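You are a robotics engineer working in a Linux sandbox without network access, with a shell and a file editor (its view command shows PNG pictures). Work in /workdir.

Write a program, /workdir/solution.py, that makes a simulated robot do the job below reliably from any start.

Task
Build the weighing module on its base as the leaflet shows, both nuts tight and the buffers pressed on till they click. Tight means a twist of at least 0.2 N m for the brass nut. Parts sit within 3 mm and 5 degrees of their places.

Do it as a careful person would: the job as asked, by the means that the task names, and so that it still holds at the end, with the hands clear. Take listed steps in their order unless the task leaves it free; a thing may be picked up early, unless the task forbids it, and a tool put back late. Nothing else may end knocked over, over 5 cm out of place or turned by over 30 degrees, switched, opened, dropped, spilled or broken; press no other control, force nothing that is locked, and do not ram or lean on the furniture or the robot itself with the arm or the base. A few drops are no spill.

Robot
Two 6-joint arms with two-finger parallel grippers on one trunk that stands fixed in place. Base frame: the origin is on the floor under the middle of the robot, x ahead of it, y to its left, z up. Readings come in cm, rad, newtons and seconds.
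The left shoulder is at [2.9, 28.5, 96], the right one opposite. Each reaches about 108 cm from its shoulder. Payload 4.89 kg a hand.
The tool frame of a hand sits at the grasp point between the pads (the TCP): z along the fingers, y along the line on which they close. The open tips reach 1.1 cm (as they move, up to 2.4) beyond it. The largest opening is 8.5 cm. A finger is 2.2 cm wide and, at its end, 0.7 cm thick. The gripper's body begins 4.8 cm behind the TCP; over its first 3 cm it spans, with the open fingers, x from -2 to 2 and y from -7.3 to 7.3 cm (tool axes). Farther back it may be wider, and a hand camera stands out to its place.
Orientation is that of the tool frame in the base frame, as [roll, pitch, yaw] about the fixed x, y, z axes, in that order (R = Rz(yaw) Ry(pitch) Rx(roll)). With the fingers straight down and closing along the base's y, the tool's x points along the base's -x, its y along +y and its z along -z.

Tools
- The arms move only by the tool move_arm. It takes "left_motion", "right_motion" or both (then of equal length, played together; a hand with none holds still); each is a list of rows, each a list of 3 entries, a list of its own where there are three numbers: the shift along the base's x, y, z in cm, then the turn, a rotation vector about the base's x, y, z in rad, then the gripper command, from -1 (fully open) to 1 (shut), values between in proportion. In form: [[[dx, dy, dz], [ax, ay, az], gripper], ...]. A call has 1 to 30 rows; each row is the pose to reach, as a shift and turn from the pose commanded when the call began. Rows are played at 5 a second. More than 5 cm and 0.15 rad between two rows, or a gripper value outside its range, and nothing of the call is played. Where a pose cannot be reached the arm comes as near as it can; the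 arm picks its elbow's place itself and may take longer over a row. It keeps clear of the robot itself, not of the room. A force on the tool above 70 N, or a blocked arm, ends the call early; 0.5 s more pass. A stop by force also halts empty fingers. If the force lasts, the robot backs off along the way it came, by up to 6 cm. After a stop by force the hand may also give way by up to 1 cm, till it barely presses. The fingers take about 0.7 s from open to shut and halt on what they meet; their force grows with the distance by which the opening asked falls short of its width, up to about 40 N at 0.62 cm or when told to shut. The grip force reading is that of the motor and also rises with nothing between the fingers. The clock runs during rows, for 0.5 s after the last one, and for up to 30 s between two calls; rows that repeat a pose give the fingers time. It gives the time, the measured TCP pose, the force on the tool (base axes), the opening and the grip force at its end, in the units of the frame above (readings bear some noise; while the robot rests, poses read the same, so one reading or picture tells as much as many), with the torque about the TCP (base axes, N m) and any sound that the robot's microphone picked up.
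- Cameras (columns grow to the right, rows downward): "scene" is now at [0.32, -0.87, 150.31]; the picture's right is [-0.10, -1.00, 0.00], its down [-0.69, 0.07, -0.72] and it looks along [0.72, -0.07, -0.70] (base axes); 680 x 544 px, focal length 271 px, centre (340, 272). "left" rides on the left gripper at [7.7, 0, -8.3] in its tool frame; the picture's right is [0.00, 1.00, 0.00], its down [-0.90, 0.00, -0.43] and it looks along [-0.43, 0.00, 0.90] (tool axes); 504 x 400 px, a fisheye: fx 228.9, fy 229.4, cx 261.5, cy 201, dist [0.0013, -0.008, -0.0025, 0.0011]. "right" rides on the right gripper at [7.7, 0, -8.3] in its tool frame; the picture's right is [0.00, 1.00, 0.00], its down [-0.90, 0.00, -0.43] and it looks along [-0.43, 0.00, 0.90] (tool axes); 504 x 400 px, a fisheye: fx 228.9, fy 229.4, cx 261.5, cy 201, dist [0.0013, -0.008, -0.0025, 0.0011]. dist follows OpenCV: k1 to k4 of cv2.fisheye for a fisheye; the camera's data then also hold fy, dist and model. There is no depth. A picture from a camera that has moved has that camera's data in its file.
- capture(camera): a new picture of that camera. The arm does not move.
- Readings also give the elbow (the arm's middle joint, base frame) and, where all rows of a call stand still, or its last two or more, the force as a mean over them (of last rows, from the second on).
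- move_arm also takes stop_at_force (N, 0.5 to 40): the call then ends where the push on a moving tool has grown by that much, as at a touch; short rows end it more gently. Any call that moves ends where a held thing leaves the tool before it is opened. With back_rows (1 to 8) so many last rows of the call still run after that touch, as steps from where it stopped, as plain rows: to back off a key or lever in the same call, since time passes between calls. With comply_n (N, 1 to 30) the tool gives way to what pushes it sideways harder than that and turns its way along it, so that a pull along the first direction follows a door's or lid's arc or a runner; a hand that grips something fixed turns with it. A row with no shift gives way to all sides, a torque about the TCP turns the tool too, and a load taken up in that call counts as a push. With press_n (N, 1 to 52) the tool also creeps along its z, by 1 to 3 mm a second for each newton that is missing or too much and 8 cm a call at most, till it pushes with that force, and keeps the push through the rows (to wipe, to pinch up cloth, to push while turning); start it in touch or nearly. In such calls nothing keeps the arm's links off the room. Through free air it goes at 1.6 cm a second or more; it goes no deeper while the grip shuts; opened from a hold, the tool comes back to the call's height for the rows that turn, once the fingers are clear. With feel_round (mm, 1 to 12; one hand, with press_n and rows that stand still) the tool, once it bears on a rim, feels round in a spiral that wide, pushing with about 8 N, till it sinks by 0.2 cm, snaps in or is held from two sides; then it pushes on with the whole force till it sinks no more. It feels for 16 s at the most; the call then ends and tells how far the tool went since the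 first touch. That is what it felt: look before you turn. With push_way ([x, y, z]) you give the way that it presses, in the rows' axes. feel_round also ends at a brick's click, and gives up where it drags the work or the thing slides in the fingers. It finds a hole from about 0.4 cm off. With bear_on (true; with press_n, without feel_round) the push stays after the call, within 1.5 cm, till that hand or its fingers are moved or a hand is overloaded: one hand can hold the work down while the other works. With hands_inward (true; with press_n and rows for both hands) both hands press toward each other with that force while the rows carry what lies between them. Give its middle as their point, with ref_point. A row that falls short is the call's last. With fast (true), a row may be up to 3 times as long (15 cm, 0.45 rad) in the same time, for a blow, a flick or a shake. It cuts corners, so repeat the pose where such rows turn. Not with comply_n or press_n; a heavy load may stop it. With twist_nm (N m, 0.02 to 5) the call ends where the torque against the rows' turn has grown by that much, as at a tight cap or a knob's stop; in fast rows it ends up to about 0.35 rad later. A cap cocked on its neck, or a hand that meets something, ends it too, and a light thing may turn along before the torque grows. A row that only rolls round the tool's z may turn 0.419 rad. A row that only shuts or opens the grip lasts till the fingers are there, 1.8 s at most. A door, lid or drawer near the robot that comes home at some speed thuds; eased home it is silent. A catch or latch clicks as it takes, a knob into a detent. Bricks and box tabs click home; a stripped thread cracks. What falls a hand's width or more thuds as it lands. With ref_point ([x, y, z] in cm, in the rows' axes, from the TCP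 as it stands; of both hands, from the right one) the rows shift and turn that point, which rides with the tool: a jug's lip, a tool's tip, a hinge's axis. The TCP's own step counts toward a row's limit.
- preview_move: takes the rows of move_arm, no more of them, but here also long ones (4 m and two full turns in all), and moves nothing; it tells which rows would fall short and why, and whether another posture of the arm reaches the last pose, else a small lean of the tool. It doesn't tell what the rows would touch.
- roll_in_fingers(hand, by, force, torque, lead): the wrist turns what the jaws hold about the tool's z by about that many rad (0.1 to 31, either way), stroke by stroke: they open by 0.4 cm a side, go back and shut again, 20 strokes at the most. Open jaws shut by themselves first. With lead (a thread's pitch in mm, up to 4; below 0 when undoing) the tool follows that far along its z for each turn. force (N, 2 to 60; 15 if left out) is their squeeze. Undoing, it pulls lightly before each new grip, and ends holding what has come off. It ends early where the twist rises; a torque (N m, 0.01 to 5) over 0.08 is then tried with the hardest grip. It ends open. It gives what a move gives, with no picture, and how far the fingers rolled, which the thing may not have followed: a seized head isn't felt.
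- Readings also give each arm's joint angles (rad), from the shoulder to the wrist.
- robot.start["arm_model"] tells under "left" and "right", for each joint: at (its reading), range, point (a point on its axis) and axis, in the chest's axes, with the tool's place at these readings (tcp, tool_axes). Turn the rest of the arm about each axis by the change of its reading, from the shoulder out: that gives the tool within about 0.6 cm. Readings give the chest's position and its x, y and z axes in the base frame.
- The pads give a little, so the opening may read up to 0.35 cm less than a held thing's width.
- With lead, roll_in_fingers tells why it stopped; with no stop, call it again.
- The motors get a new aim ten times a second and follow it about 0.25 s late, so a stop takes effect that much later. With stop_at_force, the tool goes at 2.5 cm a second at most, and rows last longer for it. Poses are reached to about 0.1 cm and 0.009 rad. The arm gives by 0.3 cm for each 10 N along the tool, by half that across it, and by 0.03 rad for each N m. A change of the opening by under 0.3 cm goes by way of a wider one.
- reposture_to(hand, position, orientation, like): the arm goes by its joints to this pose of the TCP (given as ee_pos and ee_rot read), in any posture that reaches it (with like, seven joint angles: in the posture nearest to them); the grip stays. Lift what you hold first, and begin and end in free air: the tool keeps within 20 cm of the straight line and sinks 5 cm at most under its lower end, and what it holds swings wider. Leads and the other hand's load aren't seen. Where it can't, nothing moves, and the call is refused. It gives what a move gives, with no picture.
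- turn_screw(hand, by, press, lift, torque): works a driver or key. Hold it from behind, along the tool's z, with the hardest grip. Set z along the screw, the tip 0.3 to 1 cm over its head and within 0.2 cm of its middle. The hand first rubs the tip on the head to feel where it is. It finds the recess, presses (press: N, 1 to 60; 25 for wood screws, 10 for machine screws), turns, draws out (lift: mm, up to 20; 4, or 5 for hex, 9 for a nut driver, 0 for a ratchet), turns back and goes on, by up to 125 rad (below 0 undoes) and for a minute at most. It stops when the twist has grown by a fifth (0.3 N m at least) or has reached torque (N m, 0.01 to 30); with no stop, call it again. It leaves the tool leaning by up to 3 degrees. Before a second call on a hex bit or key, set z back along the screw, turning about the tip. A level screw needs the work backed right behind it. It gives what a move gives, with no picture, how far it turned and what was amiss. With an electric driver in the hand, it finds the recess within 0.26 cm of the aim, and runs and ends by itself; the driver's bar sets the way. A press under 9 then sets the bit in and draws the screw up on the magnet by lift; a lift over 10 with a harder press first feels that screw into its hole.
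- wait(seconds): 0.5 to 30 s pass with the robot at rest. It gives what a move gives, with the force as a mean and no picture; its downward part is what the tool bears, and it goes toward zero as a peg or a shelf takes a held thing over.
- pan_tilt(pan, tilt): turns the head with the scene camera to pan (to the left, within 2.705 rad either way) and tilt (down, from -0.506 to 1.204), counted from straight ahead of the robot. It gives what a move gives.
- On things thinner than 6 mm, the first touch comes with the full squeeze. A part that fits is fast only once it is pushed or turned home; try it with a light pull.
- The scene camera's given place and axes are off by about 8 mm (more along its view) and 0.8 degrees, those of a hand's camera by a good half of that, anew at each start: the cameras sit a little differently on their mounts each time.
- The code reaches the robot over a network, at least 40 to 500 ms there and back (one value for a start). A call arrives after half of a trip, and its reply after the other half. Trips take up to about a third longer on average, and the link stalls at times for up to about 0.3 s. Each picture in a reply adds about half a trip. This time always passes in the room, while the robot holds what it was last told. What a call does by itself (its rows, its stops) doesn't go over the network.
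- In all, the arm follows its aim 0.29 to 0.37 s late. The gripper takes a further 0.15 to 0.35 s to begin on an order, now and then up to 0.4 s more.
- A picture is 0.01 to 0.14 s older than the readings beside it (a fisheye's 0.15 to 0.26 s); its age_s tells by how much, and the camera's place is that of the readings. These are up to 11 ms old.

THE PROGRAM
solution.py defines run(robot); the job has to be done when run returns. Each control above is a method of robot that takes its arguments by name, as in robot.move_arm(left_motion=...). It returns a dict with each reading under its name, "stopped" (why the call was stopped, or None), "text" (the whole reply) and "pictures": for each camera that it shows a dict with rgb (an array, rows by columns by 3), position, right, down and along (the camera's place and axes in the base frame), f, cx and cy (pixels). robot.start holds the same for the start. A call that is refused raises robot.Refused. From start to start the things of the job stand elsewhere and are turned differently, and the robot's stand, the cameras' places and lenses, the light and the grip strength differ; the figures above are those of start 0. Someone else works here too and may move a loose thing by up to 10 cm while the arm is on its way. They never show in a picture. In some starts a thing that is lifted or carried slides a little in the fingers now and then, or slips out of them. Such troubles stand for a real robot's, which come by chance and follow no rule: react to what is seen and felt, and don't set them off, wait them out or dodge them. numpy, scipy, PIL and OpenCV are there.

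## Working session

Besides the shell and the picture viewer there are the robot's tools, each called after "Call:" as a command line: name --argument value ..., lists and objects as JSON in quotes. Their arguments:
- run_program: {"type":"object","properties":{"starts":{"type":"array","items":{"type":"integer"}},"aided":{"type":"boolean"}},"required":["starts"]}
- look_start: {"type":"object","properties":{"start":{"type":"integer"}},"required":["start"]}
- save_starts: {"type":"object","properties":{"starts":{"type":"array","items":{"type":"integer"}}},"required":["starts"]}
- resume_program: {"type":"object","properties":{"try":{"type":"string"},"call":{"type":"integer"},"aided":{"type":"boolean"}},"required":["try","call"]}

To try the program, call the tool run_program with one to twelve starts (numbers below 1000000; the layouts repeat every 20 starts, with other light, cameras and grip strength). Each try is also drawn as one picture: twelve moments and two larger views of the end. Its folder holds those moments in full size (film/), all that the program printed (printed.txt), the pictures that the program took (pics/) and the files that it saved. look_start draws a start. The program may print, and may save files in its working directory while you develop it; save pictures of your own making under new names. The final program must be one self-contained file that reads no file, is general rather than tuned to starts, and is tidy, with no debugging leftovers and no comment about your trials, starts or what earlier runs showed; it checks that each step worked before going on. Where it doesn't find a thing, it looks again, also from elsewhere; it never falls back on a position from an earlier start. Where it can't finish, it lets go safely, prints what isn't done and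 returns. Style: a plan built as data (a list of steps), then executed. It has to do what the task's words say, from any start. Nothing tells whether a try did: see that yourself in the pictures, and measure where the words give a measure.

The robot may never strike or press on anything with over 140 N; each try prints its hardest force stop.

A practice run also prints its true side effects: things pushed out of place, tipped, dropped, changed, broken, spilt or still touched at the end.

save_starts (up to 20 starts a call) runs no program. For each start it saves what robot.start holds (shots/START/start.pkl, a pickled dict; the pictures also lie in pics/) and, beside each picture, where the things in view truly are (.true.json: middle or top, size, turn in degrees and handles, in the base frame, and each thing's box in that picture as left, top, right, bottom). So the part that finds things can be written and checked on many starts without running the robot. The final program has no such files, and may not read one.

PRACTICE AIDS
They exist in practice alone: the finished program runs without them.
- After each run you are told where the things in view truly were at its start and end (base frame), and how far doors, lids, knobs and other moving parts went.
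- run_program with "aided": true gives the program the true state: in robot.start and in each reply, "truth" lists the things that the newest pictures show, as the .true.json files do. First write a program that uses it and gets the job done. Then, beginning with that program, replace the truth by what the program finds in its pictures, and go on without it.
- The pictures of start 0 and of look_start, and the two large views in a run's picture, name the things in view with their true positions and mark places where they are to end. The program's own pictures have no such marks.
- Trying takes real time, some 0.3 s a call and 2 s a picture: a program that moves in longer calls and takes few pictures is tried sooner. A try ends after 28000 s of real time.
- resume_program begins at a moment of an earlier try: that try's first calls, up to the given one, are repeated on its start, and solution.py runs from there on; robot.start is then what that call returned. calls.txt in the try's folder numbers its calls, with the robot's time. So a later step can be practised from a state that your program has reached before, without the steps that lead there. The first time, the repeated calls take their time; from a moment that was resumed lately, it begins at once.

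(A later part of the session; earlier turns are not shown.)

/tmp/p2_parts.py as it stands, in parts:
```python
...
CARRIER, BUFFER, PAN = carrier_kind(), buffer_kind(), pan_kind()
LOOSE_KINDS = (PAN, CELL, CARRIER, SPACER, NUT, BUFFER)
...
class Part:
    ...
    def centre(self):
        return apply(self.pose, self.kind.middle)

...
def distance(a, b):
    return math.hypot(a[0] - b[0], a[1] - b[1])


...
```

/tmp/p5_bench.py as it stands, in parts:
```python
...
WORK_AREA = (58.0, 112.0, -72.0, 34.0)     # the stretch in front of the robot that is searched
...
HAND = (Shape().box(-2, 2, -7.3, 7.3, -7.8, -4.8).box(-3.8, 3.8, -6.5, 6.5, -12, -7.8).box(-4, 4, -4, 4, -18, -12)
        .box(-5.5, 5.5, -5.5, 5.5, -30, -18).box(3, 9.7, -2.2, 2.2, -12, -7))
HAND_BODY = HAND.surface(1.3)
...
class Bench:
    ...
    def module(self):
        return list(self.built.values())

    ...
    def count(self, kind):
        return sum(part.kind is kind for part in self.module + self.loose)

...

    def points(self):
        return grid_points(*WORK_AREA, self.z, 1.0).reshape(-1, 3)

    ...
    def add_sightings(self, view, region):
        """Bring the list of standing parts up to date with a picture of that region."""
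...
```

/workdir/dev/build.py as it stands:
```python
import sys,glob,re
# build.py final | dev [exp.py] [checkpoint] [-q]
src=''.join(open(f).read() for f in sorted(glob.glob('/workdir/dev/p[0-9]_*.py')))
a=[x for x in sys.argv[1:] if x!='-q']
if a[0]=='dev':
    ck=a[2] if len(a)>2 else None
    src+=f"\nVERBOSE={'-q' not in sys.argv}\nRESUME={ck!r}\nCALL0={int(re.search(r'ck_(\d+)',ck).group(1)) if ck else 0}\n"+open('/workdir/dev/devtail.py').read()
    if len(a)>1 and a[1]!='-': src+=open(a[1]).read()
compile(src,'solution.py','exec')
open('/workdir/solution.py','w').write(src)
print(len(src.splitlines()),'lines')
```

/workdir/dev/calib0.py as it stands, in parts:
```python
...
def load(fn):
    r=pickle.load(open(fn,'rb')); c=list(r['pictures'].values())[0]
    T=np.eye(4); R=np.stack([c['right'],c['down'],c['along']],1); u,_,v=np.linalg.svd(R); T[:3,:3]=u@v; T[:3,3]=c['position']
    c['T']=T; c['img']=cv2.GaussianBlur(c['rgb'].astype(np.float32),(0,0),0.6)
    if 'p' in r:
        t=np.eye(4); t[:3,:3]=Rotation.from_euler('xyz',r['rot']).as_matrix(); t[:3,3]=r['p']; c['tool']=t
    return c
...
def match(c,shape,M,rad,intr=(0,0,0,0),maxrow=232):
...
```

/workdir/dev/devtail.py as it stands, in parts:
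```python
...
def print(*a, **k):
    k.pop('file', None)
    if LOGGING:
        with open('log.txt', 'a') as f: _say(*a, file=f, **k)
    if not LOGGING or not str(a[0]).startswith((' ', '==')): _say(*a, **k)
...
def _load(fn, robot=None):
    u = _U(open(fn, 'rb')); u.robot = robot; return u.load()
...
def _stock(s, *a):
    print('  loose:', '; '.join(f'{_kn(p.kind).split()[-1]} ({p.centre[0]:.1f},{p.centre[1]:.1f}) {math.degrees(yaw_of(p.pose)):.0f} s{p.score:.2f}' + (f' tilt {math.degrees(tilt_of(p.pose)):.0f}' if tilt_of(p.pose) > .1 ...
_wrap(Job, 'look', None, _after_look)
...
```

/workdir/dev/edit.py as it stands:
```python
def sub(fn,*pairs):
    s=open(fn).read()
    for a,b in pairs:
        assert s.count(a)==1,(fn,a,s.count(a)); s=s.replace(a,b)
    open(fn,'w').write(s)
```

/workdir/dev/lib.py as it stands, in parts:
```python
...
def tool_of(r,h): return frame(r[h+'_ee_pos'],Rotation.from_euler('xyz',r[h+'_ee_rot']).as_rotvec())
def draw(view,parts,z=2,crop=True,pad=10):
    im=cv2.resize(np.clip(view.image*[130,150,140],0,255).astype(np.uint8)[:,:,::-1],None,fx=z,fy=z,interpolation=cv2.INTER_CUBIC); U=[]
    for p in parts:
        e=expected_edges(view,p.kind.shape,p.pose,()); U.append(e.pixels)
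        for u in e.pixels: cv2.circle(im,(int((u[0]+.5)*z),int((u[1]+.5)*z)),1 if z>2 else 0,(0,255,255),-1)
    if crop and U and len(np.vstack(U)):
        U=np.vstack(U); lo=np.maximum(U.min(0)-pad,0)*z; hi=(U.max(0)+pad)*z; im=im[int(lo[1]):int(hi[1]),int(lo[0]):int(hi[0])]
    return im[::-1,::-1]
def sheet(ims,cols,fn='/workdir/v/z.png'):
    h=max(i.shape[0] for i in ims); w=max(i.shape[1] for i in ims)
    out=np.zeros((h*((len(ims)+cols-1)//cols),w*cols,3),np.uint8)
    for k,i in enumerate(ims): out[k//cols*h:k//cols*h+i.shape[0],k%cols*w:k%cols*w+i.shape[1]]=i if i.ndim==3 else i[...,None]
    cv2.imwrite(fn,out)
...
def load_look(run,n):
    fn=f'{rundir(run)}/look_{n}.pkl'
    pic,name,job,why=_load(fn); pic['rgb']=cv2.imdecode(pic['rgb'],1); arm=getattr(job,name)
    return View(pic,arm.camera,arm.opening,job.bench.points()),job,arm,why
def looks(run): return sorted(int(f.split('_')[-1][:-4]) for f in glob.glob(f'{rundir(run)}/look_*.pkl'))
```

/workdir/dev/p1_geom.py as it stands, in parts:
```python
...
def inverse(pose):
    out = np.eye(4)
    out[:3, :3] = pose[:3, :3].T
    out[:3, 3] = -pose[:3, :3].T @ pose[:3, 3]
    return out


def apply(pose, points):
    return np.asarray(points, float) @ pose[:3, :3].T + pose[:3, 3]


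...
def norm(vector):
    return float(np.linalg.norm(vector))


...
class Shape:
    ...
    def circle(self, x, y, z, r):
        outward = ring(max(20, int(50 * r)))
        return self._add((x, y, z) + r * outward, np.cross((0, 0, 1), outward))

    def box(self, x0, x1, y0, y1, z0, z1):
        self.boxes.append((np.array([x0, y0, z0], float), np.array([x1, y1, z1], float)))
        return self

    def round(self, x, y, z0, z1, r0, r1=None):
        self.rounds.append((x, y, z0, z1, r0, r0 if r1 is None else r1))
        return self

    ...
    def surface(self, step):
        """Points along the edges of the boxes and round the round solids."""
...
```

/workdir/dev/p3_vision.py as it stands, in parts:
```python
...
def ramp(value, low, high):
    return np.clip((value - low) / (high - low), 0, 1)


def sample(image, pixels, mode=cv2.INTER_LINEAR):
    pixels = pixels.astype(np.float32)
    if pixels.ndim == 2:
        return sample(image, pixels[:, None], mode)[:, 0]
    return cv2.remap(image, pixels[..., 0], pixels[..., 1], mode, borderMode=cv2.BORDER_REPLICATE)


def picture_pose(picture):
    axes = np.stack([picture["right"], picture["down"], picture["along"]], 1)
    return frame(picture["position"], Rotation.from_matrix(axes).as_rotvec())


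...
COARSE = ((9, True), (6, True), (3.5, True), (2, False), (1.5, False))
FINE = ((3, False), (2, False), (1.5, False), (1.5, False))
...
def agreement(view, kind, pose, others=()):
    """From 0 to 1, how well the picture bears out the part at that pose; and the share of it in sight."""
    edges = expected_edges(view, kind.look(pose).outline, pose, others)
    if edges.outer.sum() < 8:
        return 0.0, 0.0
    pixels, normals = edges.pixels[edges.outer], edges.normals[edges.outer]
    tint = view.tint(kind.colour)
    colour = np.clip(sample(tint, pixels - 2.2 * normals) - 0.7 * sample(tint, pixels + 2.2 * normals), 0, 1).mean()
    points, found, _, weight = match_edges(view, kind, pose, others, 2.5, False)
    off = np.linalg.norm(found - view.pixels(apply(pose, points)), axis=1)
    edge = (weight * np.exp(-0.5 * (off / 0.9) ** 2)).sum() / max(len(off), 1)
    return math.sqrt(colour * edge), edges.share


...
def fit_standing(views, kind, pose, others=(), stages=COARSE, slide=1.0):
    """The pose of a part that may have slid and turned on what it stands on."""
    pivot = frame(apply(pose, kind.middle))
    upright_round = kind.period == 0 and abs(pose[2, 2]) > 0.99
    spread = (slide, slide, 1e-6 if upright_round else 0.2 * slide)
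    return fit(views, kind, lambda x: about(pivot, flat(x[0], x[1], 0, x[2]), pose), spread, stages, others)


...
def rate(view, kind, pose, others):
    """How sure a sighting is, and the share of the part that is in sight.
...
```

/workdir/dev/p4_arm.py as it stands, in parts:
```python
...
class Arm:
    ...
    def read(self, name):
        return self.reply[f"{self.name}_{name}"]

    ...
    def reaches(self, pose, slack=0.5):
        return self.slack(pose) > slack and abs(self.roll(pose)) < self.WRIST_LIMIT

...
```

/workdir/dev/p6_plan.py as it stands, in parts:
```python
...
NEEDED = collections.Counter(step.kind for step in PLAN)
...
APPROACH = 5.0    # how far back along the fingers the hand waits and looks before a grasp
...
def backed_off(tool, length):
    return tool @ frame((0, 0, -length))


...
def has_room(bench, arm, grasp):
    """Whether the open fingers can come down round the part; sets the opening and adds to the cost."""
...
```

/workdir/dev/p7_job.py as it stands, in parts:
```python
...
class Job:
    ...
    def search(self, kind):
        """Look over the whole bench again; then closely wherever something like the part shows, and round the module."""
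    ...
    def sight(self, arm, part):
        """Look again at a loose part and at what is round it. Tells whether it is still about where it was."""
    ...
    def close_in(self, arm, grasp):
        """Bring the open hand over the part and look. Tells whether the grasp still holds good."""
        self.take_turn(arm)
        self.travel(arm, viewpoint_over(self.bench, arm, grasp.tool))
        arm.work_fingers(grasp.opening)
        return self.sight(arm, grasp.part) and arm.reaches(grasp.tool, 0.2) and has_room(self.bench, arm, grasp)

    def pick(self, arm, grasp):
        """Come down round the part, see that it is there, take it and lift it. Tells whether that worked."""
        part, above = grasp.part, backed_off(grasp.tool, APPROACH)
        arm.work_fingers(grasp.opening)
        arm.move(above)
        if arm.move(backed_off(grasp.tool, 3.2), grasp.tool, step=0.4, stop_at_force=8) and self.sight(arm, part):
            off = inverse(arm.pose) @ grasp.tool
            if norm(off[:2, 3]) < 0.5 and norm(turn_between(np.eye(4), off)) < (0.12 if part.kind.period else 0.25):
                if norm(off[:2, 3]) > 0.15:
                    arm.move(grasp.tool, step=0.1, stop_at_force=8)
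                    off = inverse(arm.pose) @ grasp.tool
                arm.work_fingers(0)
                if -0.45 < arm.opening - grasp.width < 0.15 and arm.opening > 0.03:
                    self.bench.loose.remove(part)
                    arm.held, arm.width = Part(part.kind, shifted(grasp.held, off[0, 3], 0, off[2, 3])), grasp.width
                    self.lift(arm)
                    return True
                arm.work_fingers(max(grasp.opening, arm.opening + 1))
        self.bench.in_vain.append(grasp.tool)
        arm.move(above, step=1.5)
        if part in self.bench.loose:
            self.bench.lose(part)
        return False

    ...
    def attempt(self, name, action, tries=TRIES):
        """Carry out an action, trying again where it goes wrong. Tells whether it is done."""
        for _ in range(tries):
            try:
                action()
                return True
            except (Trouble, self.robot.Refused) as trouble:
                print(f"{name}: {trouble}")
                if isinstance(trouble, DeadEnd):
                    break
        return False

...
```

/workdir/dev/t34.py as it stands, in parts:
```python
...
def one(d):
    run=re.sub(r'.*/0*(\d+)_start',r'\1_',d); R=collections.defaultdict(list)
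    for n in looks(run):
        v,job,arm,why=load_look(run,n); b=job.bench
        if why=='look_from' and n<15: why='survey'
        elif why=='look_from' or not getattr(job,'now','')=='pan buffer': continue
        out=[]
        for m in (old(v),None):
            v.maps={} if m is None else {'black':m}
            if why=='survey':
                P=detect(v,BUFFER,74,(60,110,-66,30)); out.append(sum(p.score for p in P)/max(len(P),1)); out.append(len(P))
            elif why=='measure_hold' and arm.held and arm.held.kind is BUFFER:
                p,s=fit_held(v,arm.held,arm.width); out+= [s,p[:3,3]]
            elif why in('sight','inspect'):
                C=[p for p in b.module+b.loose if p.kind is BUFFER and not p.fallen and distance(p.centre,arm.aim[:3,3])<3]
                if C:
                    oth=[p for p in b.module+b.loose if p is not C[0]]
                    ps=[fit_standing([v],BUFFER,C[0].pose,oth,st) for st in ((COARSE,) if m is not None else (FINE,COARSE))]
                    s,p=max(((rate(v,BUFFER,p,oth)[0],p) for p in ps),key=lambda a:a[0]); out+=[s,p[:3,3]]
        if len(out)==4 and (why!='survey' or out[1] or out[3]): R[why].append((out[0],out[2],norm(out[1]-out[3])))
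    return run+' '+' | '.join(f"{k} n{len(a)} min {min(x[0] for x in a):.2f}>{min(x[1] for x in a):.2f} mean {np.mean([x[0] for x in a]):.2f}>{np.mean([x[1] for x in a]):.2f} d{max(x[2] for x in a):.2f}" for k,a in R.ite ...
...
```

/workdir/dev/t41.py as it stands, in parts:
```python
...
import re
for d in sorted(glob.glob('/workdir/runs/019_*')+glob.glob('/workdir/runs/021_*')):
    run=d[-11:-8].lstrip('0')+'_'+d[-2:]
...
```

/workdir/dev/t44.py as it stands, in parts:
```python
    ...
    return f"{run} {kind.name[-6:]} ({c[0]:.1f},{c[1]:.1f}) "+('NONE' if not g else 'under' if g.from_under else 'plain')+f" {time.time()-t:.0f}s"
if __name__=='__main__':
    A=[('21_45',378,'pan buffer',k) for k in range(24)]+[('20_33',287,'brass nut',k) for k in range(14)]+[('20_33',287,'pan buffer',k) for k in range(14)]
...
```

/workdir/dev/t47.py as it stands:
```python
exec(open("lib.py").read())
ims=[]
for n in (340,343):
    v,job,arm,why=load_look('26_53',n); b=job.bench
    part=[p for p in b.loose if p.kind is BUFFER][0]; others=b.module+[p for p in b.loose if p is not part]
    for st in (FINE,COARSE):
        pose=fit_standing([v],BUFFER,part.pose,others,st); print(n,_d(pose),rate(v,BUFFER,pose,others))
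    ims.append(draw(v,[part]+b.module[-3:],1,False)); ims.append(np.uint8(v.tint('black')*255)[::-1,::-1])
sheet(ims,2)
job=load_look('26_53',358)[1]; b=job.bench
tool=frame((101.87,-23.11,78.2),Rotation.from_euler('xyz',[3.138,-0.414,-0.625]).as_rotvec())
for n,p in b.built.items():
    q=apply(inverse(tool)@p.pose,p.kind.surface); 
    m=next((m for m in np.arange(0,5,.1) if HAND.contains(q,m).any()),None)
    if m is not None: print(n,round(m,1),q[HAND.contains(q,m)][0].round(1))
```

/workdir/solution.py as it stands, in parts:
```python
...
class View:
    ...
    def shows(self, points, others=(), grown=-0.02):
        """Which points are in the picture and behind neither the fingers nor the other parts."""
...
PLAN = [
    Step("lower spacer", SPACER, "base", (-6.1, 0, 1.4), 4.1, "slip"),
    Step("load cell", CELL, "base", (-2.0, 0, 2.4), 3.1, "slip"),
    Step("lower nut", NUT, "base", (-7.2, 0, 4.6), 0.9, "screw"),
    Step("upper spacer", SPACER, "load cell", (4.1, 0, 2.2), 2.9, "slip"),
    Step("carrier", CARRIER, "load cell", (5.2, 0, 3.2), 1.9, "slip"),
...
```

View /workdir/v/z.png

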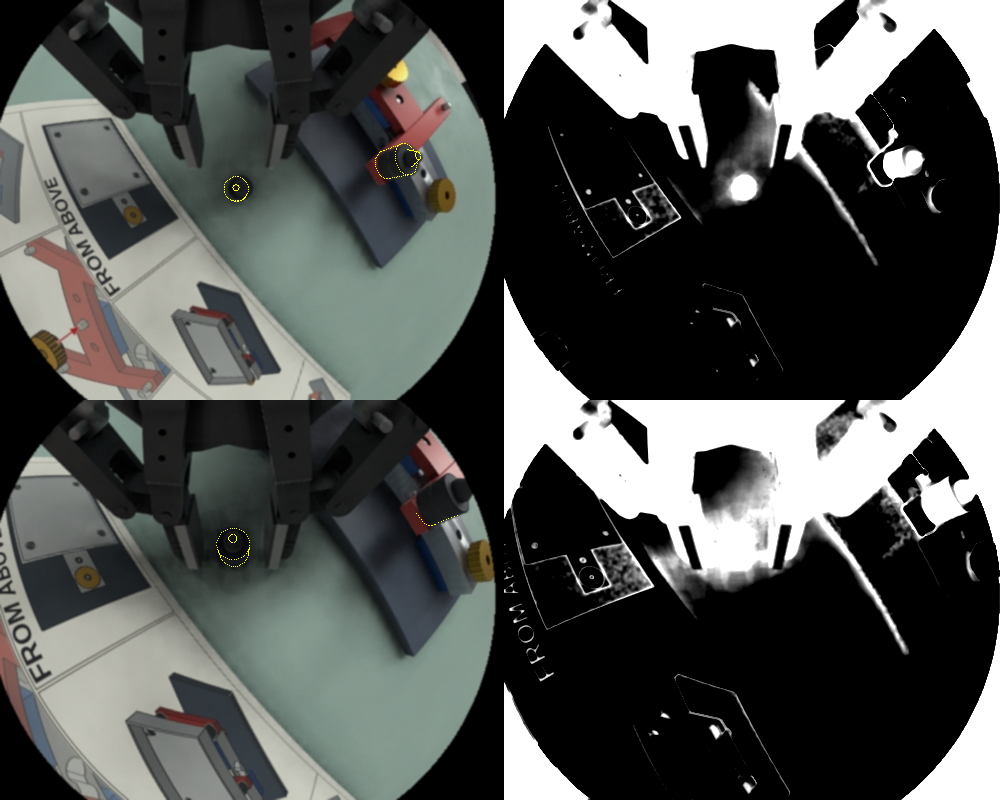

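```bash
cd /workdir/dev; ls /workdir/runs/026_start53/film | head -20; cat > t48.py <<'E'
exec(open("lib.py").read())
s=pickle.load(open('/workdir/shots/0/start.pkl','rb')); pic=s['pictures']['scene']; P=picture_pose(pic); ims=[]
for h in ('left','right'):
    T=tool_of(s,h); z=4
    im=cv2.resize(np.ascontiguousarray(pic['rgb'][:,:,::-1]),None,fx=z,fy=z,interpolation=cv2.INTER_CUBIC)
    im=np.uint8(255*(im/255.)**.6)
    def px(p): q=apply(inverse(P)@T,p); return np.c_[pic['cx']+.5+pic['f']*q[:,0]/q[:,2],pic['cy']+.5+pic['f']*q[:,1]/q[:,2]]*z
    U=px(HAND.surface(.5)); lo=(U.min(0)-30).astype(int); hi=(U.max(0)+60).astype(int); lo[1]=max(lo[1],hi[1]-620)
    a=im.copy()
    for u in U: cv2.circle(im,(int(u[0]),int(u[1])),1,(0,255,255),-1)
    ims+=[a[lo[1]:hi[1],lo[0]:hi[0]]]+([im[lo[1]:hi[1],lo[0]:hi[0]]] if h=='left' else [])
sheet(ims,3); print(cv2.imread('/workdir/v/z.png').shape)
E
python t48.py
```

```text
00_0s.png
01_56s.png
02_124s.png
03_185s.png
04_265s.png
05_510s.png
06_863s.png
07_1218s.png
08_1509s.png
09_1770s.png
10_2179s.png
11_2461s.png
(620, 1677, 3)
```

View /workdir/v/z.png

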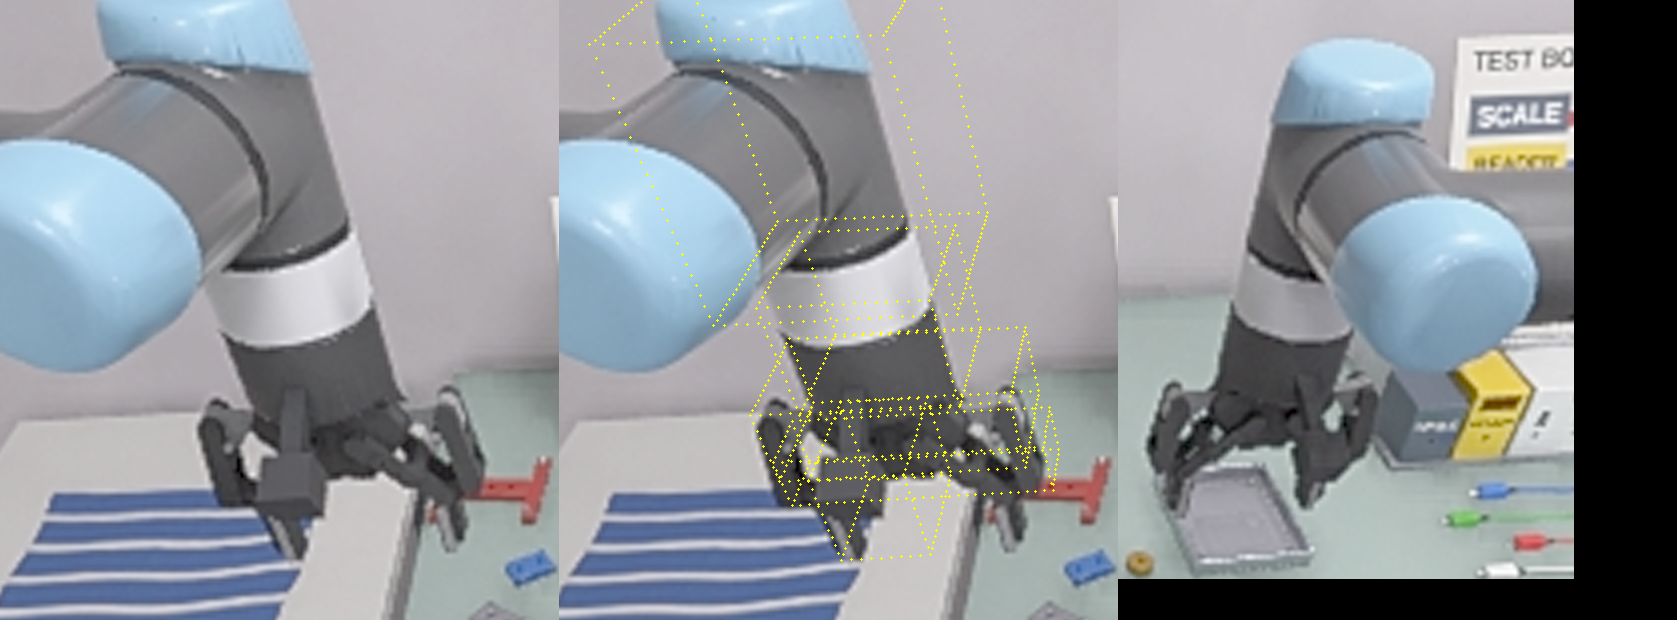

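```bash
cd /workdir/dev; cat > t49.py <<'E'
exec(open("lib.py").read())
v,job,arm,why=load_look('26_53',358); b=job.bench
sheet([draw(v,b.module[-3:],1,False),cv2.resize(cv2.imread('/workdir/runs/026_start53/film/08_1509s.png'),None,fx=.6,fy=.6)],2)
for n,p in b.built.items(): print(n,p.centre.round(1))
E
python t49.py; grep  "\[360\]\|\[468\]" -A1 /workdir/runs/026_start53/log.txt | cut -c1-420
```

```text
base [ 90.3 -21.   77. ]
lower spacer [ 90.3 -14.9  75.9]
load cell [ 90.3 -19.   79. ]
lower nut [ 90.4 -13.8  79.4]
upper spacer [ 90.3 -23.1  79.1]
carrier [ 90.1 -24.2  80.6]
upper nut [ 90.2 -24.2  81.4]
buffer 1 [ 94.6 -29.3  82.2]
buffer 2 [ 85.5 -29.2  82.2]
buffer 3 [ 94.7 -19.3  82.2]
  [360] t=1148.7 move_arm r n=16 {'stop_at_force': 8} p=[101.87, -23.11, 78.2] r=[3.138, -0.414, -0.625] F=[0.5, -0.8, 2.1] M=[0.07, 0.09, 0.05] w=3.66 g=0.1 stopped in row 14 (right hand): the force on the tool changed by as much as was asked; the commanded pose now lies on the row's line, as far along as the tool got {'stopped in row 14 (right hand)': "the force on the tool changed by as much as was asked; the comm
     TEXT stopped in row 14 (right hand): the force on the tool changed by as much as was asked; the commanded pose now lies on the row's line, as far along as the tool got
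--
  [468] t=1437.6 move_arm r n=15 {'stop_at_force': 8} p=[101.89, -23.23, 78.19] r=[3.138, -0.414, -0.628] F=[0.1, -0.2, 1.3] M=[0.09, 0.11, 0.02] w=3.56 g=0.1 stopped in row 13 (right hand): the force on the tool changed by as much as was asked; the commanded pose now lies on the row's line, as far along as the tool got {'stopped in row 13 (right hand)': "the force on the tool changed by as much as was asked; the com
     TEXT stopped in row 13 (right hand): the force on the tool changed by as much as was asked; the commanded pose now lies on the row's line, as far along as the tool got
```

View /workdir/v/z.png

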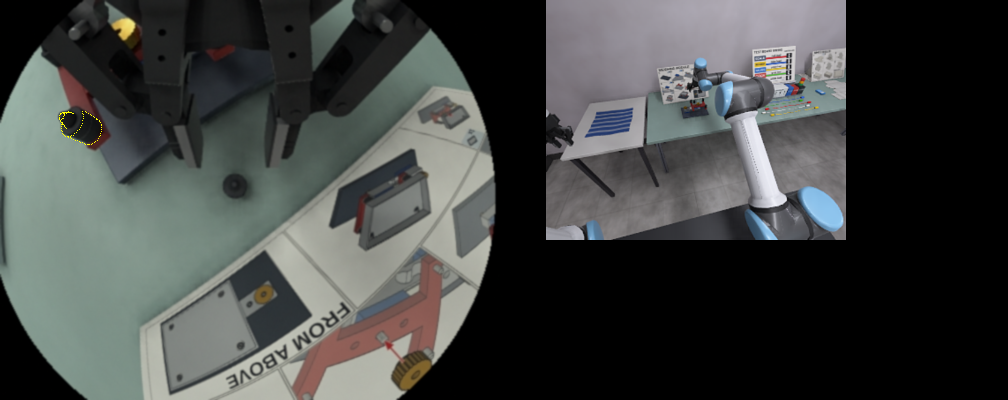

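```bash
cd /workdir/dev; cat > t50.py <<'E'
exec(open("lib.py").read())
import re
from multiprocessing import Pool
def one(d):
    run=re.sub(r'.*/0*(\d+)_start',r'\1_',d); out=[]; L=open(d+'/log.txt').read().split('\n')
    for k,l in enumerate(L):
        m=re.match(r'  \[(\d+)\] look \w+ for sight',l)
        if not m: continue
        v,job,arm,why=load_look(run,int(m[1])); b=job.bench
        tip=apply(arm.pose,(0,0,2)); part=min(b.loose,key=lambda p:np.linalg.norm(apply(p.pose,p.kind.surface)-tip,axis=1).min())
        down=np.linalg.norm(apply(part.pose,part.kind.surface)-tip,axis=1).min()<2.6
        others=b.module+[p for p in b.loose if p is not part]
        poses=[fit_standing([v],part.kind,part.pose,others,st) for st in (FINE,COARSE)]
        sc,sh,pose=max(((*rate(v,part.kind,p,others),p) for p in poses),key=lambda r:r[0])
        res=next(x for x in L[k:k+4] if x.startswith('  sight')).split()[1]
        out.append((run,int(m[1]),part.kind.name,bool(down),part.fallen,sc,sh,distance(apply(pose,part.kind.middle),part.centre),res))
    return out
if __name__=='__main__':
    with Pool(2) as P: R=sum(P.map(one,sorted(glob.glob('/workdir/runs/026_*')+glob.glob('/workdir/runs/019_*'))),[])
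    pickle.dump(R,open('/tmp/sights.pkl','wb'))
    for kind in _KINDS:
        for down in (False,True):
            s=[r[5] for r in R if r[2]==kind and r[3]==down and r[8]=='True' and not r[4]]
            if s: print(kind,'down' if down else 'above',len(s),np.percentile(s,[0,5,25,50]).round(2))
    for r in R:
        if r[8]!='True' and r[0]!='26_53': print(r[:5],np.round(r[5:8],2))
E
time python t50.py
```

```text
weighing pan above 32 [0.   0.82 0.84 0.85]
weighing pan down 27 [0.77 0.78 0.8  0.82]
load cell above 26 [0.94 1.09 1.14 1.18]
load cell down 27 [0.98 0.99 1.05 1.11]
pan carrier above 66 [0.78 0.83 0.91 0.94]
pan carrier down 46 [0.6  0.71 0.79 0.83]
spacer block above 70 [0.81 0.9  0.95 0.96]
spacer block down 59 [0.72 0.87 0.93 0.94]
brass nut above 70 [0.92 0.94 0.95 0.96]
brass nut down 60 [0.84 0.87 0.89 0.91]
pan buffer above 135 [0.76 0.77 0.91 0.97]
pan buffer down 109 [0.63 0.73 0.8  0.87]
('19_16', 132, 'spacer block', False, False) [0. 1. 0.]
('19_18', 67, 'load cell', False, False) [0.7  1.   0.26]
('19_18', 121, 'spacer block', False, False) [0.43 1.   0.2 ]
('19_19', 47, 'spacer block', True, False) [0.   1.   0.17]
('19_20', 108, 'load cell', False, False) [0.63 1.   0.08]
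('19_20', 360, 'weighing pan', False, False) [0.36 0.85 0.23]
('19_23', 232, 'pan buffer', False, False) [0. 1. 0.]
('19_23', 377, 'weighing pan', False, False) [0.24 0.85 0.18]
('19_26', 65, 'load cell', False, False) [0.52 1.   0.31]
('19_26', 120, 'spacer block', False, False) [0.37 1.   0.21]
('26_57', 48, 'spacer block', True, False) [0.   1.   0.13]
('26_57', 74, 'load cell', False, False) [0.64 0.7  0.15]
('26_60', 69, 'load cell', False, False) [0.68 1.   0.15]
('26_62', 142, 'spacer block', False, False) [0.45 1.   0.14]
('26_68', 118, 'spacer block', False, False) [0.46 1.   0.28]
('26_69', 203, 'brass nut', False, False) [0. 1. 0.]
('26_72', 175, 'spacer block', False, False) [0. 1. 0.]
real	0m24.527s
user	0m43.980s
sys	0m0.248s
```

```bash
cd /workdir/dev; python - <<'E'
from edit import sub
sub('p3_vision.py',
("""    colour = np.clip(sample(tint, pixels - 2.2 * normals) - 0.7 * sample(tint, pixels + 2.2 * normals), 0, 1).mean()
""","""    inside, outside = pixels - 2.2 * normals, pixels + 2.2 * normals
    shadow = ramp(sample(view.lightness, outside) - sample(view.lightness, inside), 0.1, 0.35) if kind.colour == "black" else 0
    colour = np.clip(sample(tint, inside) - 0.7 * sample(tint, outside) * (1 - shadow), 0, 1).mean()
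"""))
sub('p5_bench.py',
(""".box(3, 9.7, -2.2, 2.2, -12, -7))""",""".box(-5, 9.7, -2.2, 2.2, -12, -7))"""),
("""    def points(self):
""","""    def tries_near(self, tool):
        return sum(norm(tried[:3, 3] - tool[:3, 3]) < 2 for tried in self.in_vain)

    def points(self):
"""))
sub('p7_job.py',
("""        return self.sight(arm, grasp.part) and arm.reaches(grasp.tool, 0.2) and has_room(self.bench, arm, grasp)
""","""        good = self.sight(arm, grasp.part) and arm.reaches(grasp.tool, 0.2) and has_room(self.bench, arm, grasp)
        if not good:
            self.bench.in_vain.append(grasp.tool)
        return good
"""),
('''take it and lift it. Tells whether that worked."""
        part, above = grasp.part, backed_off(grasp.tool, APPROACH)
''','''take it and lift it. Tells whether that worked.

        Where the part has been missed twice, the grip's width alone tells whether it is there.
        """
        part, above, by_touch = grasp.part, backed_off(grasp.tool, APPROACH), self.bench.tries_near(grasp.tool) >= 2
'''),
("stop_at_force=8) and self.sight(arm, part):","stop_at_force=8) and (by_touch or self.sight(arm, part)):"))
E
python t47.py | head -4; python t50.py; (python t26.py 20 21 26 -k buffer > /tmp/reg_buf.txt 2>&1; bash sum26.sh /tmp/reg_buf.txt | grep -v "21_45\|26_" ; grep " 26_" /tmp/reg_buf.txt | cut -c1-100| head -8)
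```

```text
340 (103.08,-23.83,74.01) yaw 0.0 tilt 0.0 (0.546014293036438, np.float64(1.0))
340 (102.73,-23.79,74.01) yaw 0.0 tilt 0.0 (0.9903028170046151, np.float64(1.0))
343 (102.72,-23.83,74.01) yaw 0.0 tilt 0.0 (0.762113880595537, np.float64(1.0))
343 (102.83,-23.48,74.01) yaw -0.0 tilt 0.0 (0.5402621736091733, np.float64(1.0))
weighing pan above 32 [0.   0.82 0.84 0.85]
weighing pan down 27 [0.77 0.78 0.8  0.82]
load cell above 26 [0.94 1.09 1.14 1.18]
load cell down 27 [0.98 0.99 1.05 1.11]
pan carrier above 66 [0.78 0.83 0.91 0.94]
pan carrier down 46 [0.6  0.71 0.79 0.83]
spacer block above 70 [0.81 0.9  0.95 0.96]
spacer block down 59 [0.72 0.87 0.93 0.94]
brass nut above 70 [0.92 0.94 0.95 0.96]
brass nut down 60 [0.84 0.87 0.89 0.91]
pan buffer above 135 [0.86 0.92 0.96 0.98]
pan buffer down 109 [0.8  0.91 0.97 0.97]
('19_16', 132, 'spacer block', False, False) [0. 1. 0.]
('19_18', 67, 'load cell', False, False) [0.7  1.   0.26]
('19_18', 121, 'spacer block', False, False) [0.43 1.   0.2 ]
('19_19', 47, 'spacer block', True, False) [0.   1.   0.17]
('19_20', 108, 'load cell', False, False) [0.63 1.   0.08]
('19_20', 360, 'weighing pan', False, False) [0.36 0.85 0.23]
('19_23', 232, 'pan buffer', False, False) [0. 1. 0.]
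('19_23', 377, 'weighing pan', False, False) [0.24 0.85 0.18]
('19_26', 65, 'load cell', False, False) [0.52 1.   0.31]
('19_26', 120, 'spacer block', False, False) [0.37 1.   0.21]
('26_57', 48, 'spacer block', True, False) [0.   1.   0.13]
('26_57', 74, 'load cell', False, False) [0.64 0.7  0.15]
('26_60', 69, 'load cell', False, False) [0.68 1.   0.15]
('26_62', 142, 'spacer block', False, False) [0.45 1.   0.14]
('26_68', 118, 'spacer block', False, False) [0.46 1.   0.28]
('26_69', 203, 'brass nut', False, False) [0. 1. 0.]
('26_72', 175, 'spacer block', False, False) [0. 1. 0.]
84 /tmp/reg_buf.txt
pan buffer 71 min 0.65
FALSE 26_53 347 pan buffer was True 7s [102.8 -23.8  75.6] tilt 0 s0.84 stands
FALSE 26_68 214 pan buffer was True 6s [ 85.1 -31.9  74.9] tilt 89 s0.89 fallen
FALSE 26_68 241 pan buffer was True 5s [ 76.  -40.4  75. ] tilt 92 s0.89 fallen
```

```bash
cd /workdir/dev; timeout 550 python t4.py 2>&1 | tail -22 | cut -c1-160; cat t1.py | head -30
```

```text
0 blo0.0 cel0.1 nut0.0 blo0.3 [l0.0 w1.6>80,8] car0.0 nut0.0 buf0.0 buf0.0 buf0.1 [l0.2 w1.78>83,3] buf0.0 pan0.0 4s
1 blo0.0 cel0.0 nut0.0 blo0.0 [l0.0 w3.0>80,8] car0.0 [r0.1 w2.65>96,-44] nut0.0 buf0.0 buf0.0 buf0.0 buf0.0 pan0.0 7s
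2 blo0.0 cel0.0 nut0.0 blo0.0 [l0.0 w3.0>80,8] car0.0 [r0.2 w2.65>86,-27] nut0.0 buf0.0 buf0.0 buf0.0 buf0.0 pan0.0 5s
3 [r0.3 w1.78>96,-30] blo0.0 cel0.0 nut0.0 [l0.0 w3.0>73,3] blo0.0 car0.0 [r0.1 w2.65>90,-32] nut0.0 buf0.0 buf0.0 buf0.0 buf0.0 pan0.0 4s
4 blo0.0 cel0.0 nut0.0 [l0.1 w3.0>83,6] blo0.0 [l0.0 w3.0>80,8] car0.0 nut0.0 buf0.0 buf0.0 buf0.0 buf0.0 pan0.0 4s
5 blo0.0 cel0.0 nut0.0 blo0.3 [l0.0 w3.0>80,8] car0.0 nut0.0 buf0.0 buf0.0 buf0.0 buf0.0 pan0.0 3s
6 blo0.0 cel0.0 nut0.0 blo0.0 [l0.0 w3.0>83,3] car0.0 nut0.0 buf0.0 buf0.0 buf0.0 buf0.1 pan0.0 4s
7 blo0.0 cel0.0 nut0.0 blo0.0 [l0.0 w3.0>80,8] car0.0 [r0.2 w2.65>86,-27] nut0.0 buf0.0 buf0.0 buf0.0 buf0.0 pan0.0 5s
8 blo0.0 cel0.0 nut0.0 blo0.0 car0.2 nut0.0 buf0.0 buf0.0 buf0.2 [r0.3 w1.78>86,-2] buf0.0 pan0.0 3s
9 blo0.0 cel0.0 nut0.0 [l0.0 w3.0>80,8] blo0.0 [l0.0 w3.0>83,6] car0.0 nut0.0 buf0.0 buf0.0 buf0.0 buf0.0 pan0.0 4s
10 [l0.0 w3.0>80,8] blo0.0 cel0.0 nut0.0 [r0.4 w3.0>83,6] blo0.0 [l0.0 w3.0>80,8] car0.0 nut0.0 buf0.0 buf0.0 buf0.0 buf0.0 pan0.0 5s
11 blo0.2 cel0.0 nut0.0 [r0.4 w3.0>73,-12] blo0.0 car0.0 nut0.0 buf0.0 buf0.0 buf0.0 buf0.0 pan0.0 3s
12 blo0.1 cel0.2 nut0.0 blo0.2 [l0.2 w3.0>83,6] car0.0 nut0.0 buf0.0 buf0.0 buf0.2 [r0.4 w1.78>96,-30] buf0.0 pan0.0 5s
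13 [r0.3 w1.78>96,-37] blo0.0 cel0.0 nut0.0 blo0.0 [l0.4 w3.0>86,-2] car0.0 nut0.0 buf0.0 buf0.0 buf0.0 buf0.0 pan0.0 4s
14 blo0.0 cel0.0 nut0.0 blo0.0 car0.3 nut0.0 buf0.0 buf0.0 buf0.0 buf0.0 pan0.0 3s
15 blo0.0 cel0.0 nut0.0 [r0.6 w3.0>83,6] blo0.0 [l0.0 w3.0>80,8] car0.0 nut0.0 buf0.0 buf0.0 buf0.0 buf0.0 pan0.0 3s
16 blo0.0 cel0.0 nut0.0 [r0.4 w3.0>83,6] blo0.0 [l0.0 w3.0>80,8] car0.0 nut0.0 buf0.0 buf0.0 buf0.0 buf0.0 pan0.0 4s
17 blo0.2 cel0.0 nut0.0 blo0.2 [l0.4 w3.0>80,8] car0.0 nut0.0 buf0.0 buf0.0 buf0.0 buf0.0 pan0.0 3s
18 blo0.3 cel0.0 nut0.0 [l0.3 w3.0>83,6] blo0.0 [l0.0 w3.0>80,8] car0.0 nut0.0 buf0.0 buf0.0 buf0.0 buf0.0 pan0.0 4s
19 blo0.0 cel0.0 nut0.0 blo0.0 [l0.0 w3.0>80,8] car0.0 [r0.3 w2.65>93,-27] nut0.0 buf0.0 buf0.0 buf0.0 buf0.0 pan0.0 4s
exec(open('/workdir/dev/lib.py').read())
import collections
S=collections.defaultdict(list); t0=time.time()
for s in range(20):
    st=pickle.load(open(f'/workdir/shots/{s}/start.pkl','rb'))
    for h in('left','right'):
        cam=Camera(st['pictures'][h],tool_of(st,h)); v=View(st['pictures'][h],cam,8.5,BP)
        T=json.load(open(f'/workdir/shots/{s}/pics/000_{h}.true.json'))['things']
        y=v.pose[1,3]; reg=(58,95,max(y-22,-60),min(y+22,28))
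        for k in LOOSE_KINDS:
            D=detect(v,k,74,reg); tr=[t for t in T if t['name']==k.name]
            for p in D:
                t=min(tr,key=lambda t:distance(t['centre'],p.centre)) if tr else None
                d=distance(t['centre'],p.centre) if t else 99
                if d>2: print('false',s,h,k.name,p.centre,round(p.score,2))
                else:
                    S[k.name].append(p.score)
                    e=wrap(yaw_of(p.pose)-np.radians(t['yaw']),k.period) if k.period else 0
                    if abs(e)>0.1: print('yaw',s,h,k.name,e,p.score)
            for t in tr:
                c=t['centre']
                if reg[0]+k.radius<c[0]<reg[1]-k.radius and reg[2]+k.radius<c[1]<reg[3]-k.radius and not any(distance(c,p.centre)<2 for p in D):
                    P=flat(c[0],c[1],74,np.radians(t['yaw'])); sc,sh=agreement(v,k,fit_standing([v],k,P))
                    if sh>0.8: print('miss',s,h,k.name,c,round(sc,2),round(sh,2))
for k,v in S.items(): print(k,len(v),np.percentile(v,[0,10,50,90]))
print(time.time()-t0)
```

```bash
cd /workdir/dev; grep '^none' /tmp/reg_buf.txt | cut -c1-110 | head; python t1.py 2>&1 | grep -i "buffer" | tail; for s in 50 51 54 57 60 61 62 63 68 69 72 53; do f=/workdir/runs/026_start$s/log.txt; echo "$s pickF $(grep -c 'pick False' $f) feel $(grep -c "feel_round'" $f) rolls $(grep -c ' roll_in_fingers r' $f) study $(grep -c '  study' $f) search $(grep -c SEARCH $f) nutinsp $(grep -c 'inspect.*nut' $f) minscore $(grep '  inspect' $f | sed 's/.*score \([0-9.]*\).*/\1/' | sort | head -1) maxerr $(grep '  inspect' $f | sed 's/.*err (\([^,]*\),\([^,]*\),\([^)]*\)) yaw \([^ ]*\) tilt \([^ ]*\).*/\1 \2 \3 \4 \5/' | awk '{d=sqrt($1*$1+$2*$2); if(d>m)m=d; z=$3<0?-$3:$3; if(z>mz)mz=z; y=$4<0?-$4:$4; if(y>my)my=y; if($5>t)t=$5}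 END{printf "%.2f z%.2f yaw%.1f tilt%.1f",m,mz,my,t}')"; done
```

```text
none 20_35 701 pan buffer was False 2s [86.  -8.5 78.5] tilt 25 s0.01 fallen
false 15 right pan buffer [ 93.351 -57.341  75.55 ] 0.59
pan buffer 53 [0.552 0.706 0.856 0.926]
50 pickF 0 feel 5 rolls 6 study 4 search 0 nutinsp 2 minscore 0.85 maxerr 0.10 z0.18 yaw0.5 tilt0.6
51 pickF 0 feel 2 rolls 6 study 0 search 0 nutinsp 2 minscore 0.85 maxerr 0.10 z0.20 yaw0.4 tilt1.2
54 pickF 0 feel 6 rolls 6 study 0 search 0 nutinsp 2 minscore 0.86 maxerr 0.09 z0.19 yaw0.3 tilt0.6
57 pickF 1 feel 3 rolls 6 study 0 search 0 nutinsp 2 minscore 0.86 maxerr 0.13 z0.22 yaw0.5 tilt1.1
60 pickF 0 feel 7 rolls 6 study 0 search 0 nutinsp 2 minscore 0.84 maxerr 0.10 z0.16 yaw0.3 tilt0.8
61 pickF 0 feel 7 rolls 6 study 0 search 0 nutinsp 2 minscore 0.84 maxerr 0.11 z0.17 yaw0.3 tilt0.5
62 pickF 0 feel 5 rolls 6 study 1 search 0 nutinsp 2 minscore 0.87 maxerr 0.14 z0.17 yaw0.2 tilt0.4
63 pickF 0 feel 8 rolls 6 study 0 search 0 nutinsp 2 minscore 0.83 maxerr 0.11 z0.18 yaw0.1 tilt0.8
68 pickF 0 feel 3 rolls 6 study 4 search 0 nutinsp 2 minscore 0.87 maxerr 0.08 z0.17 yaw0.5 tilt0.6
69 pickF 0 feel 3 rolls 6 study 1 search 0 nutinsp 2 minscore 0.79 maxerr 0.10 z0.17 yaw0.5 tilt1.5
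72 pickF 0 feel 6 rolls 7 study 2 search 0 nutinsp 2 minscore 0.83 maxerr 0.10 z0.15 yaw0.4 tilt0.4
53 pickF 29 feel 5 rolls 6 study 31 search 0 nutinsp 2 minscore 0.82 maxerr 0.10 z0.14 yaw0.2 tilt1.0
```

```bash
cd /workdir/dev; cat > t51.py <<'E'
exec(open("lib.py").read())
import re
from multiprocessing import Pool
def one(d):
    run=re.sub(r'.*/0*(\d+)_start',r'\1_',d); ns=looks(run)
    L=open(d+'/log.txt').read(); n0=int(re.search(r'== lower spacer \(checkpoint (\d+)',L)[1]); job=_load(f'{d}/ck_{n0}.pkl'); b=job.bench
    old=[p for p in b.loose if p.kind is BUFFER]; b.loose=[]
    for n,share in zip(ns[:5],(.68,.86,.56,.38,.2)):
        v,j,arm,_=load_look(run,n); v.camera=getattr(job,arm.name).camera
        x0,x1,y0,y1=WORK_AREA; y=y0+share*(y1-y0); b.add_sightings(v,(x0,x1,max(y-24,y0),min(y+24,y1)))
    f=lambda P:' '.join(f'{p.score:.2f}'+(f'({p.centre[0]:.0f},{p.centre[1]:.0f})' if k>3 or p.score<.7 else '') for k,p in enumerate(sorted(P,key=lambda p:-p.score)))
    return run+' old '+f(old)+' | new '+f([p for p in b.loose if p.kind is BUFFER])+' | '+str({k.name[-6:]:b.count(k) for k in LOOSE_KINDS if b.count(k)!=NEEDED[k]})
if __name__=='__main__':
    with Pool(2) as P:
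        for r in P.map(one,sorted(glob.glob('/workdir/runs/026_*')+glob.glob('/workdir/runs/021_*')+glob.glob('/workdir/runs/020_*'))): print(r)
E
time python t51.py
```

```text
20_25 old 0.94 0.92 0.91 0.89 | new 0.94 0.89 0.89 0.88 | {}
20_28 old 0.92 0.86 0.86 0.79 | new 0.91 0.86 0.85 0.79 | {}
20_29 old 0.98 0.98 0.96 0.93 | new 0.98 0.98 0.96 0.93 | {}
20_30 old 0.95 0.93 0.87 0.86 | new 0.93 0.87 0.86 0.84 | {}
20_31 old 0.89 0.80 0.79 0.70 | new 0.89 0.80 0.79 0.70 | {}
20_32 old 0.91 0.88 0.82 0.76 | new 0.91 0.88 0.82 0.76 | {}
20_33 old 0.95 0.92 0.87 0.85 | new 0.94 0.91 0.83 0.81 | {}
20_34 old 0.86 0.67(72,-54) 0.65(78,-30) 0.58(95,-28) | new 0.85 0.67(72,-54) 0.64(78,-30) 0.56(95,-28) | {}
20_35 old 0.97 0.93 0.90 0.88 | new 0.97 0.93 0.90 0.88 | {}
20_36 old 0.89 0.89 0.86 0.84 | new 0.96 0.87 0.85 0.77 | {}
20_37 old 0.91 0.85 0.84 0.82 | new 0.91 0.85 0.84 0.82 | {}
20_38 old 0.91 0.90 0.87 0.79 | new 0.91 0.90 0.87 0.79 | {}
21_39 old 0.87 0.86 0.84 0.83 | new 0.87 0.86 0.84 0.83 | {}
21_40 old 0.90 0.90 0.88 0.87 | new 0.90 0.90 0.88 0.87 | {}
21_41 old 0.94 0.92 0.85 0.84 | new 0.94 0.92 0.85 0.84 | {}
21_42 old 0.91 0.91 0.89 0.88 | new 0.91 0.91 0.89 0.88 | {}
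21_43 old 0.96 0.95 0.93 0.88 | new 0.96 0.95 0.93 0.88 | {}
21_44 old 0.91 0.90 0.89 0.85 | new 0.91 0.90 0.89 0.85 | {}
21_45 old 0.96 0.89 0.87 0.85 | new 0.96 0.89 0.87 0.85 | {}
21_46 old 0.92 0.88 0.87 0.78 | new 0.92 0.88 0.87 0.78 | {}
21_47 old 0.95 0.90 0.86 0.78 | new 0.95 0.90 0.86 0.78 | {}
21_48 old 0.89 0.85 0.81 0.69(71,-30) | new 0.89 0.85 0.81 0.69(71,-30) | {}
21_49 old 0.97 0.96 0.94 0.91 | new 0.97 0.96 0.94 0.91 | {}
21_52 old 0.93 0.93 0.87 0.86 | new 0.93 0.93 0.87 0.86 | {}
26_50 old 0.92 0.86 0.84 0.82 | new 0.92 0.86 0.85 0.82 | {}
26_51 old 0.95 0.93 0.87 0.83 | new 0.95 0.93 0.87 0.83 | {}
26_53 old 0.91 0.90 0.74 0.67(103,-24) | new 0.91 0.90 0.74 0.67(103,-24) | {}
26_54 old 0.97 0.93 0.88 0.84 | new 0.97 0.93 0.88 0.84 | {}
26_57 old 0.89 0.87 0.86 0.79 | new 0.89 0.87 0.86 0.79 | {}
26_60 old 0.88 0.86 0.85 0.82 | new 0.88 0.86 0.85 0.82 | {}
26_61 old 0.97 0.96 0.89 0.86 | new 0.97 0.96 0.89 0.86 | {}
26_62 old 0.93 0.92 0.92 0.92 | new 0.93 0.92 0.92 0.92 | {}
26_63 old 0.95 0.91 0.91 0.90 | new 0.95 0.91 0.91 0.90 | {}
26_68 old 0.97 0.96 0.93 0.92 | new 0.97 0.96 0.93 0.92 | {}
26_69 old 0.95 0.94 0.90 0.87 | new 0.95 0.94 0.90 0.87 | {}
26_72 old 0.96 0.96 0.94 0.92 | new 0.96 0.96 0.94 0.92 | {}
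real	3m40.269s
user	6m50.406s
sys	0m1.636s
```

```bash
cd /workdir/dev; python - <<'E'
from edit import sub
sub('p1_geom.py',("import collections\n",'''"""Builds the weighing module on its base, as the leaflet shows.

The hand cameras survey the bench and are calibrated on the base. Then PLAN is worked off step by step:
fetch a part, measure how it sits in the fingers, fit it by feel, let go, and see that it sits right.
A part that has been moved or has slipped is found again and stood up, and its step is tried anew.
"""

import collections
'''))
sub('p7_job.py',("except (Trouble, self.robot.Refused) as trouble:","except (Trouble, self.robot.Refused, ValueError, cv2.error) as trouble:"))
E
python build.py final; python -m pyflakes ../solution.py 2>&1 | head; python - <<'E'
import ast,re,collections
src=open('/workdir/solution.py').read(); t=ast.parse(src)
names=[n.name for n in ast.walk(t) if isinstance(n,(ast.FunctionDef,ast.ClassDef))]+[x.id for n in ast.walk(t) if isinstance(n,ast.Assign) for tt in n.targets for x in ast.walk(tt) if isinstance(x,ast.Name)]+[x.attr for n in ast.walk(t) if isinstance(n,ast.Assign) for tt in n.targets for x in ast.walk(tt) if isinstance(x,ast.Attribute)]
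print([n for n in set(names) if len(re.findall(r'\b'+n+r'\b',src))<2])
for f in ast.walk(t):
    if isinstance(f,ast.FunctionDef):
        st={x.id for x in ast.walk(f) if isinstance(x,ast.Name) and isinstance(x.ctx,ast.Store)}|{a.arg for a in f.args.args}
        ld={x.id for x in ast.walk(f) if isinstance(x,ast.Name) and isinstance(x.ctx,ast.Load)}
        if st-ld-{'_','self'}: print(f.name,st-ld)
print(max(len(l) for l in src.split('\n')), sum(len(l)>140 for l in src.split('\n')))
for m in 'collections contextlib copy functools itertools math ndimage'.split(): print(m,src.count(m+'.'),end='; ')
E
python build.py dev -; cp -r /workdir/dev /tmp/dev_bak27
```

```text
2149 lines
python3.13: No module named pyflakes
['__post_init__']
148 7
collections 1; contextlib 1; copy 1; functools 1; itertools 8; math 66; ndimage 4; 2259 lines
```

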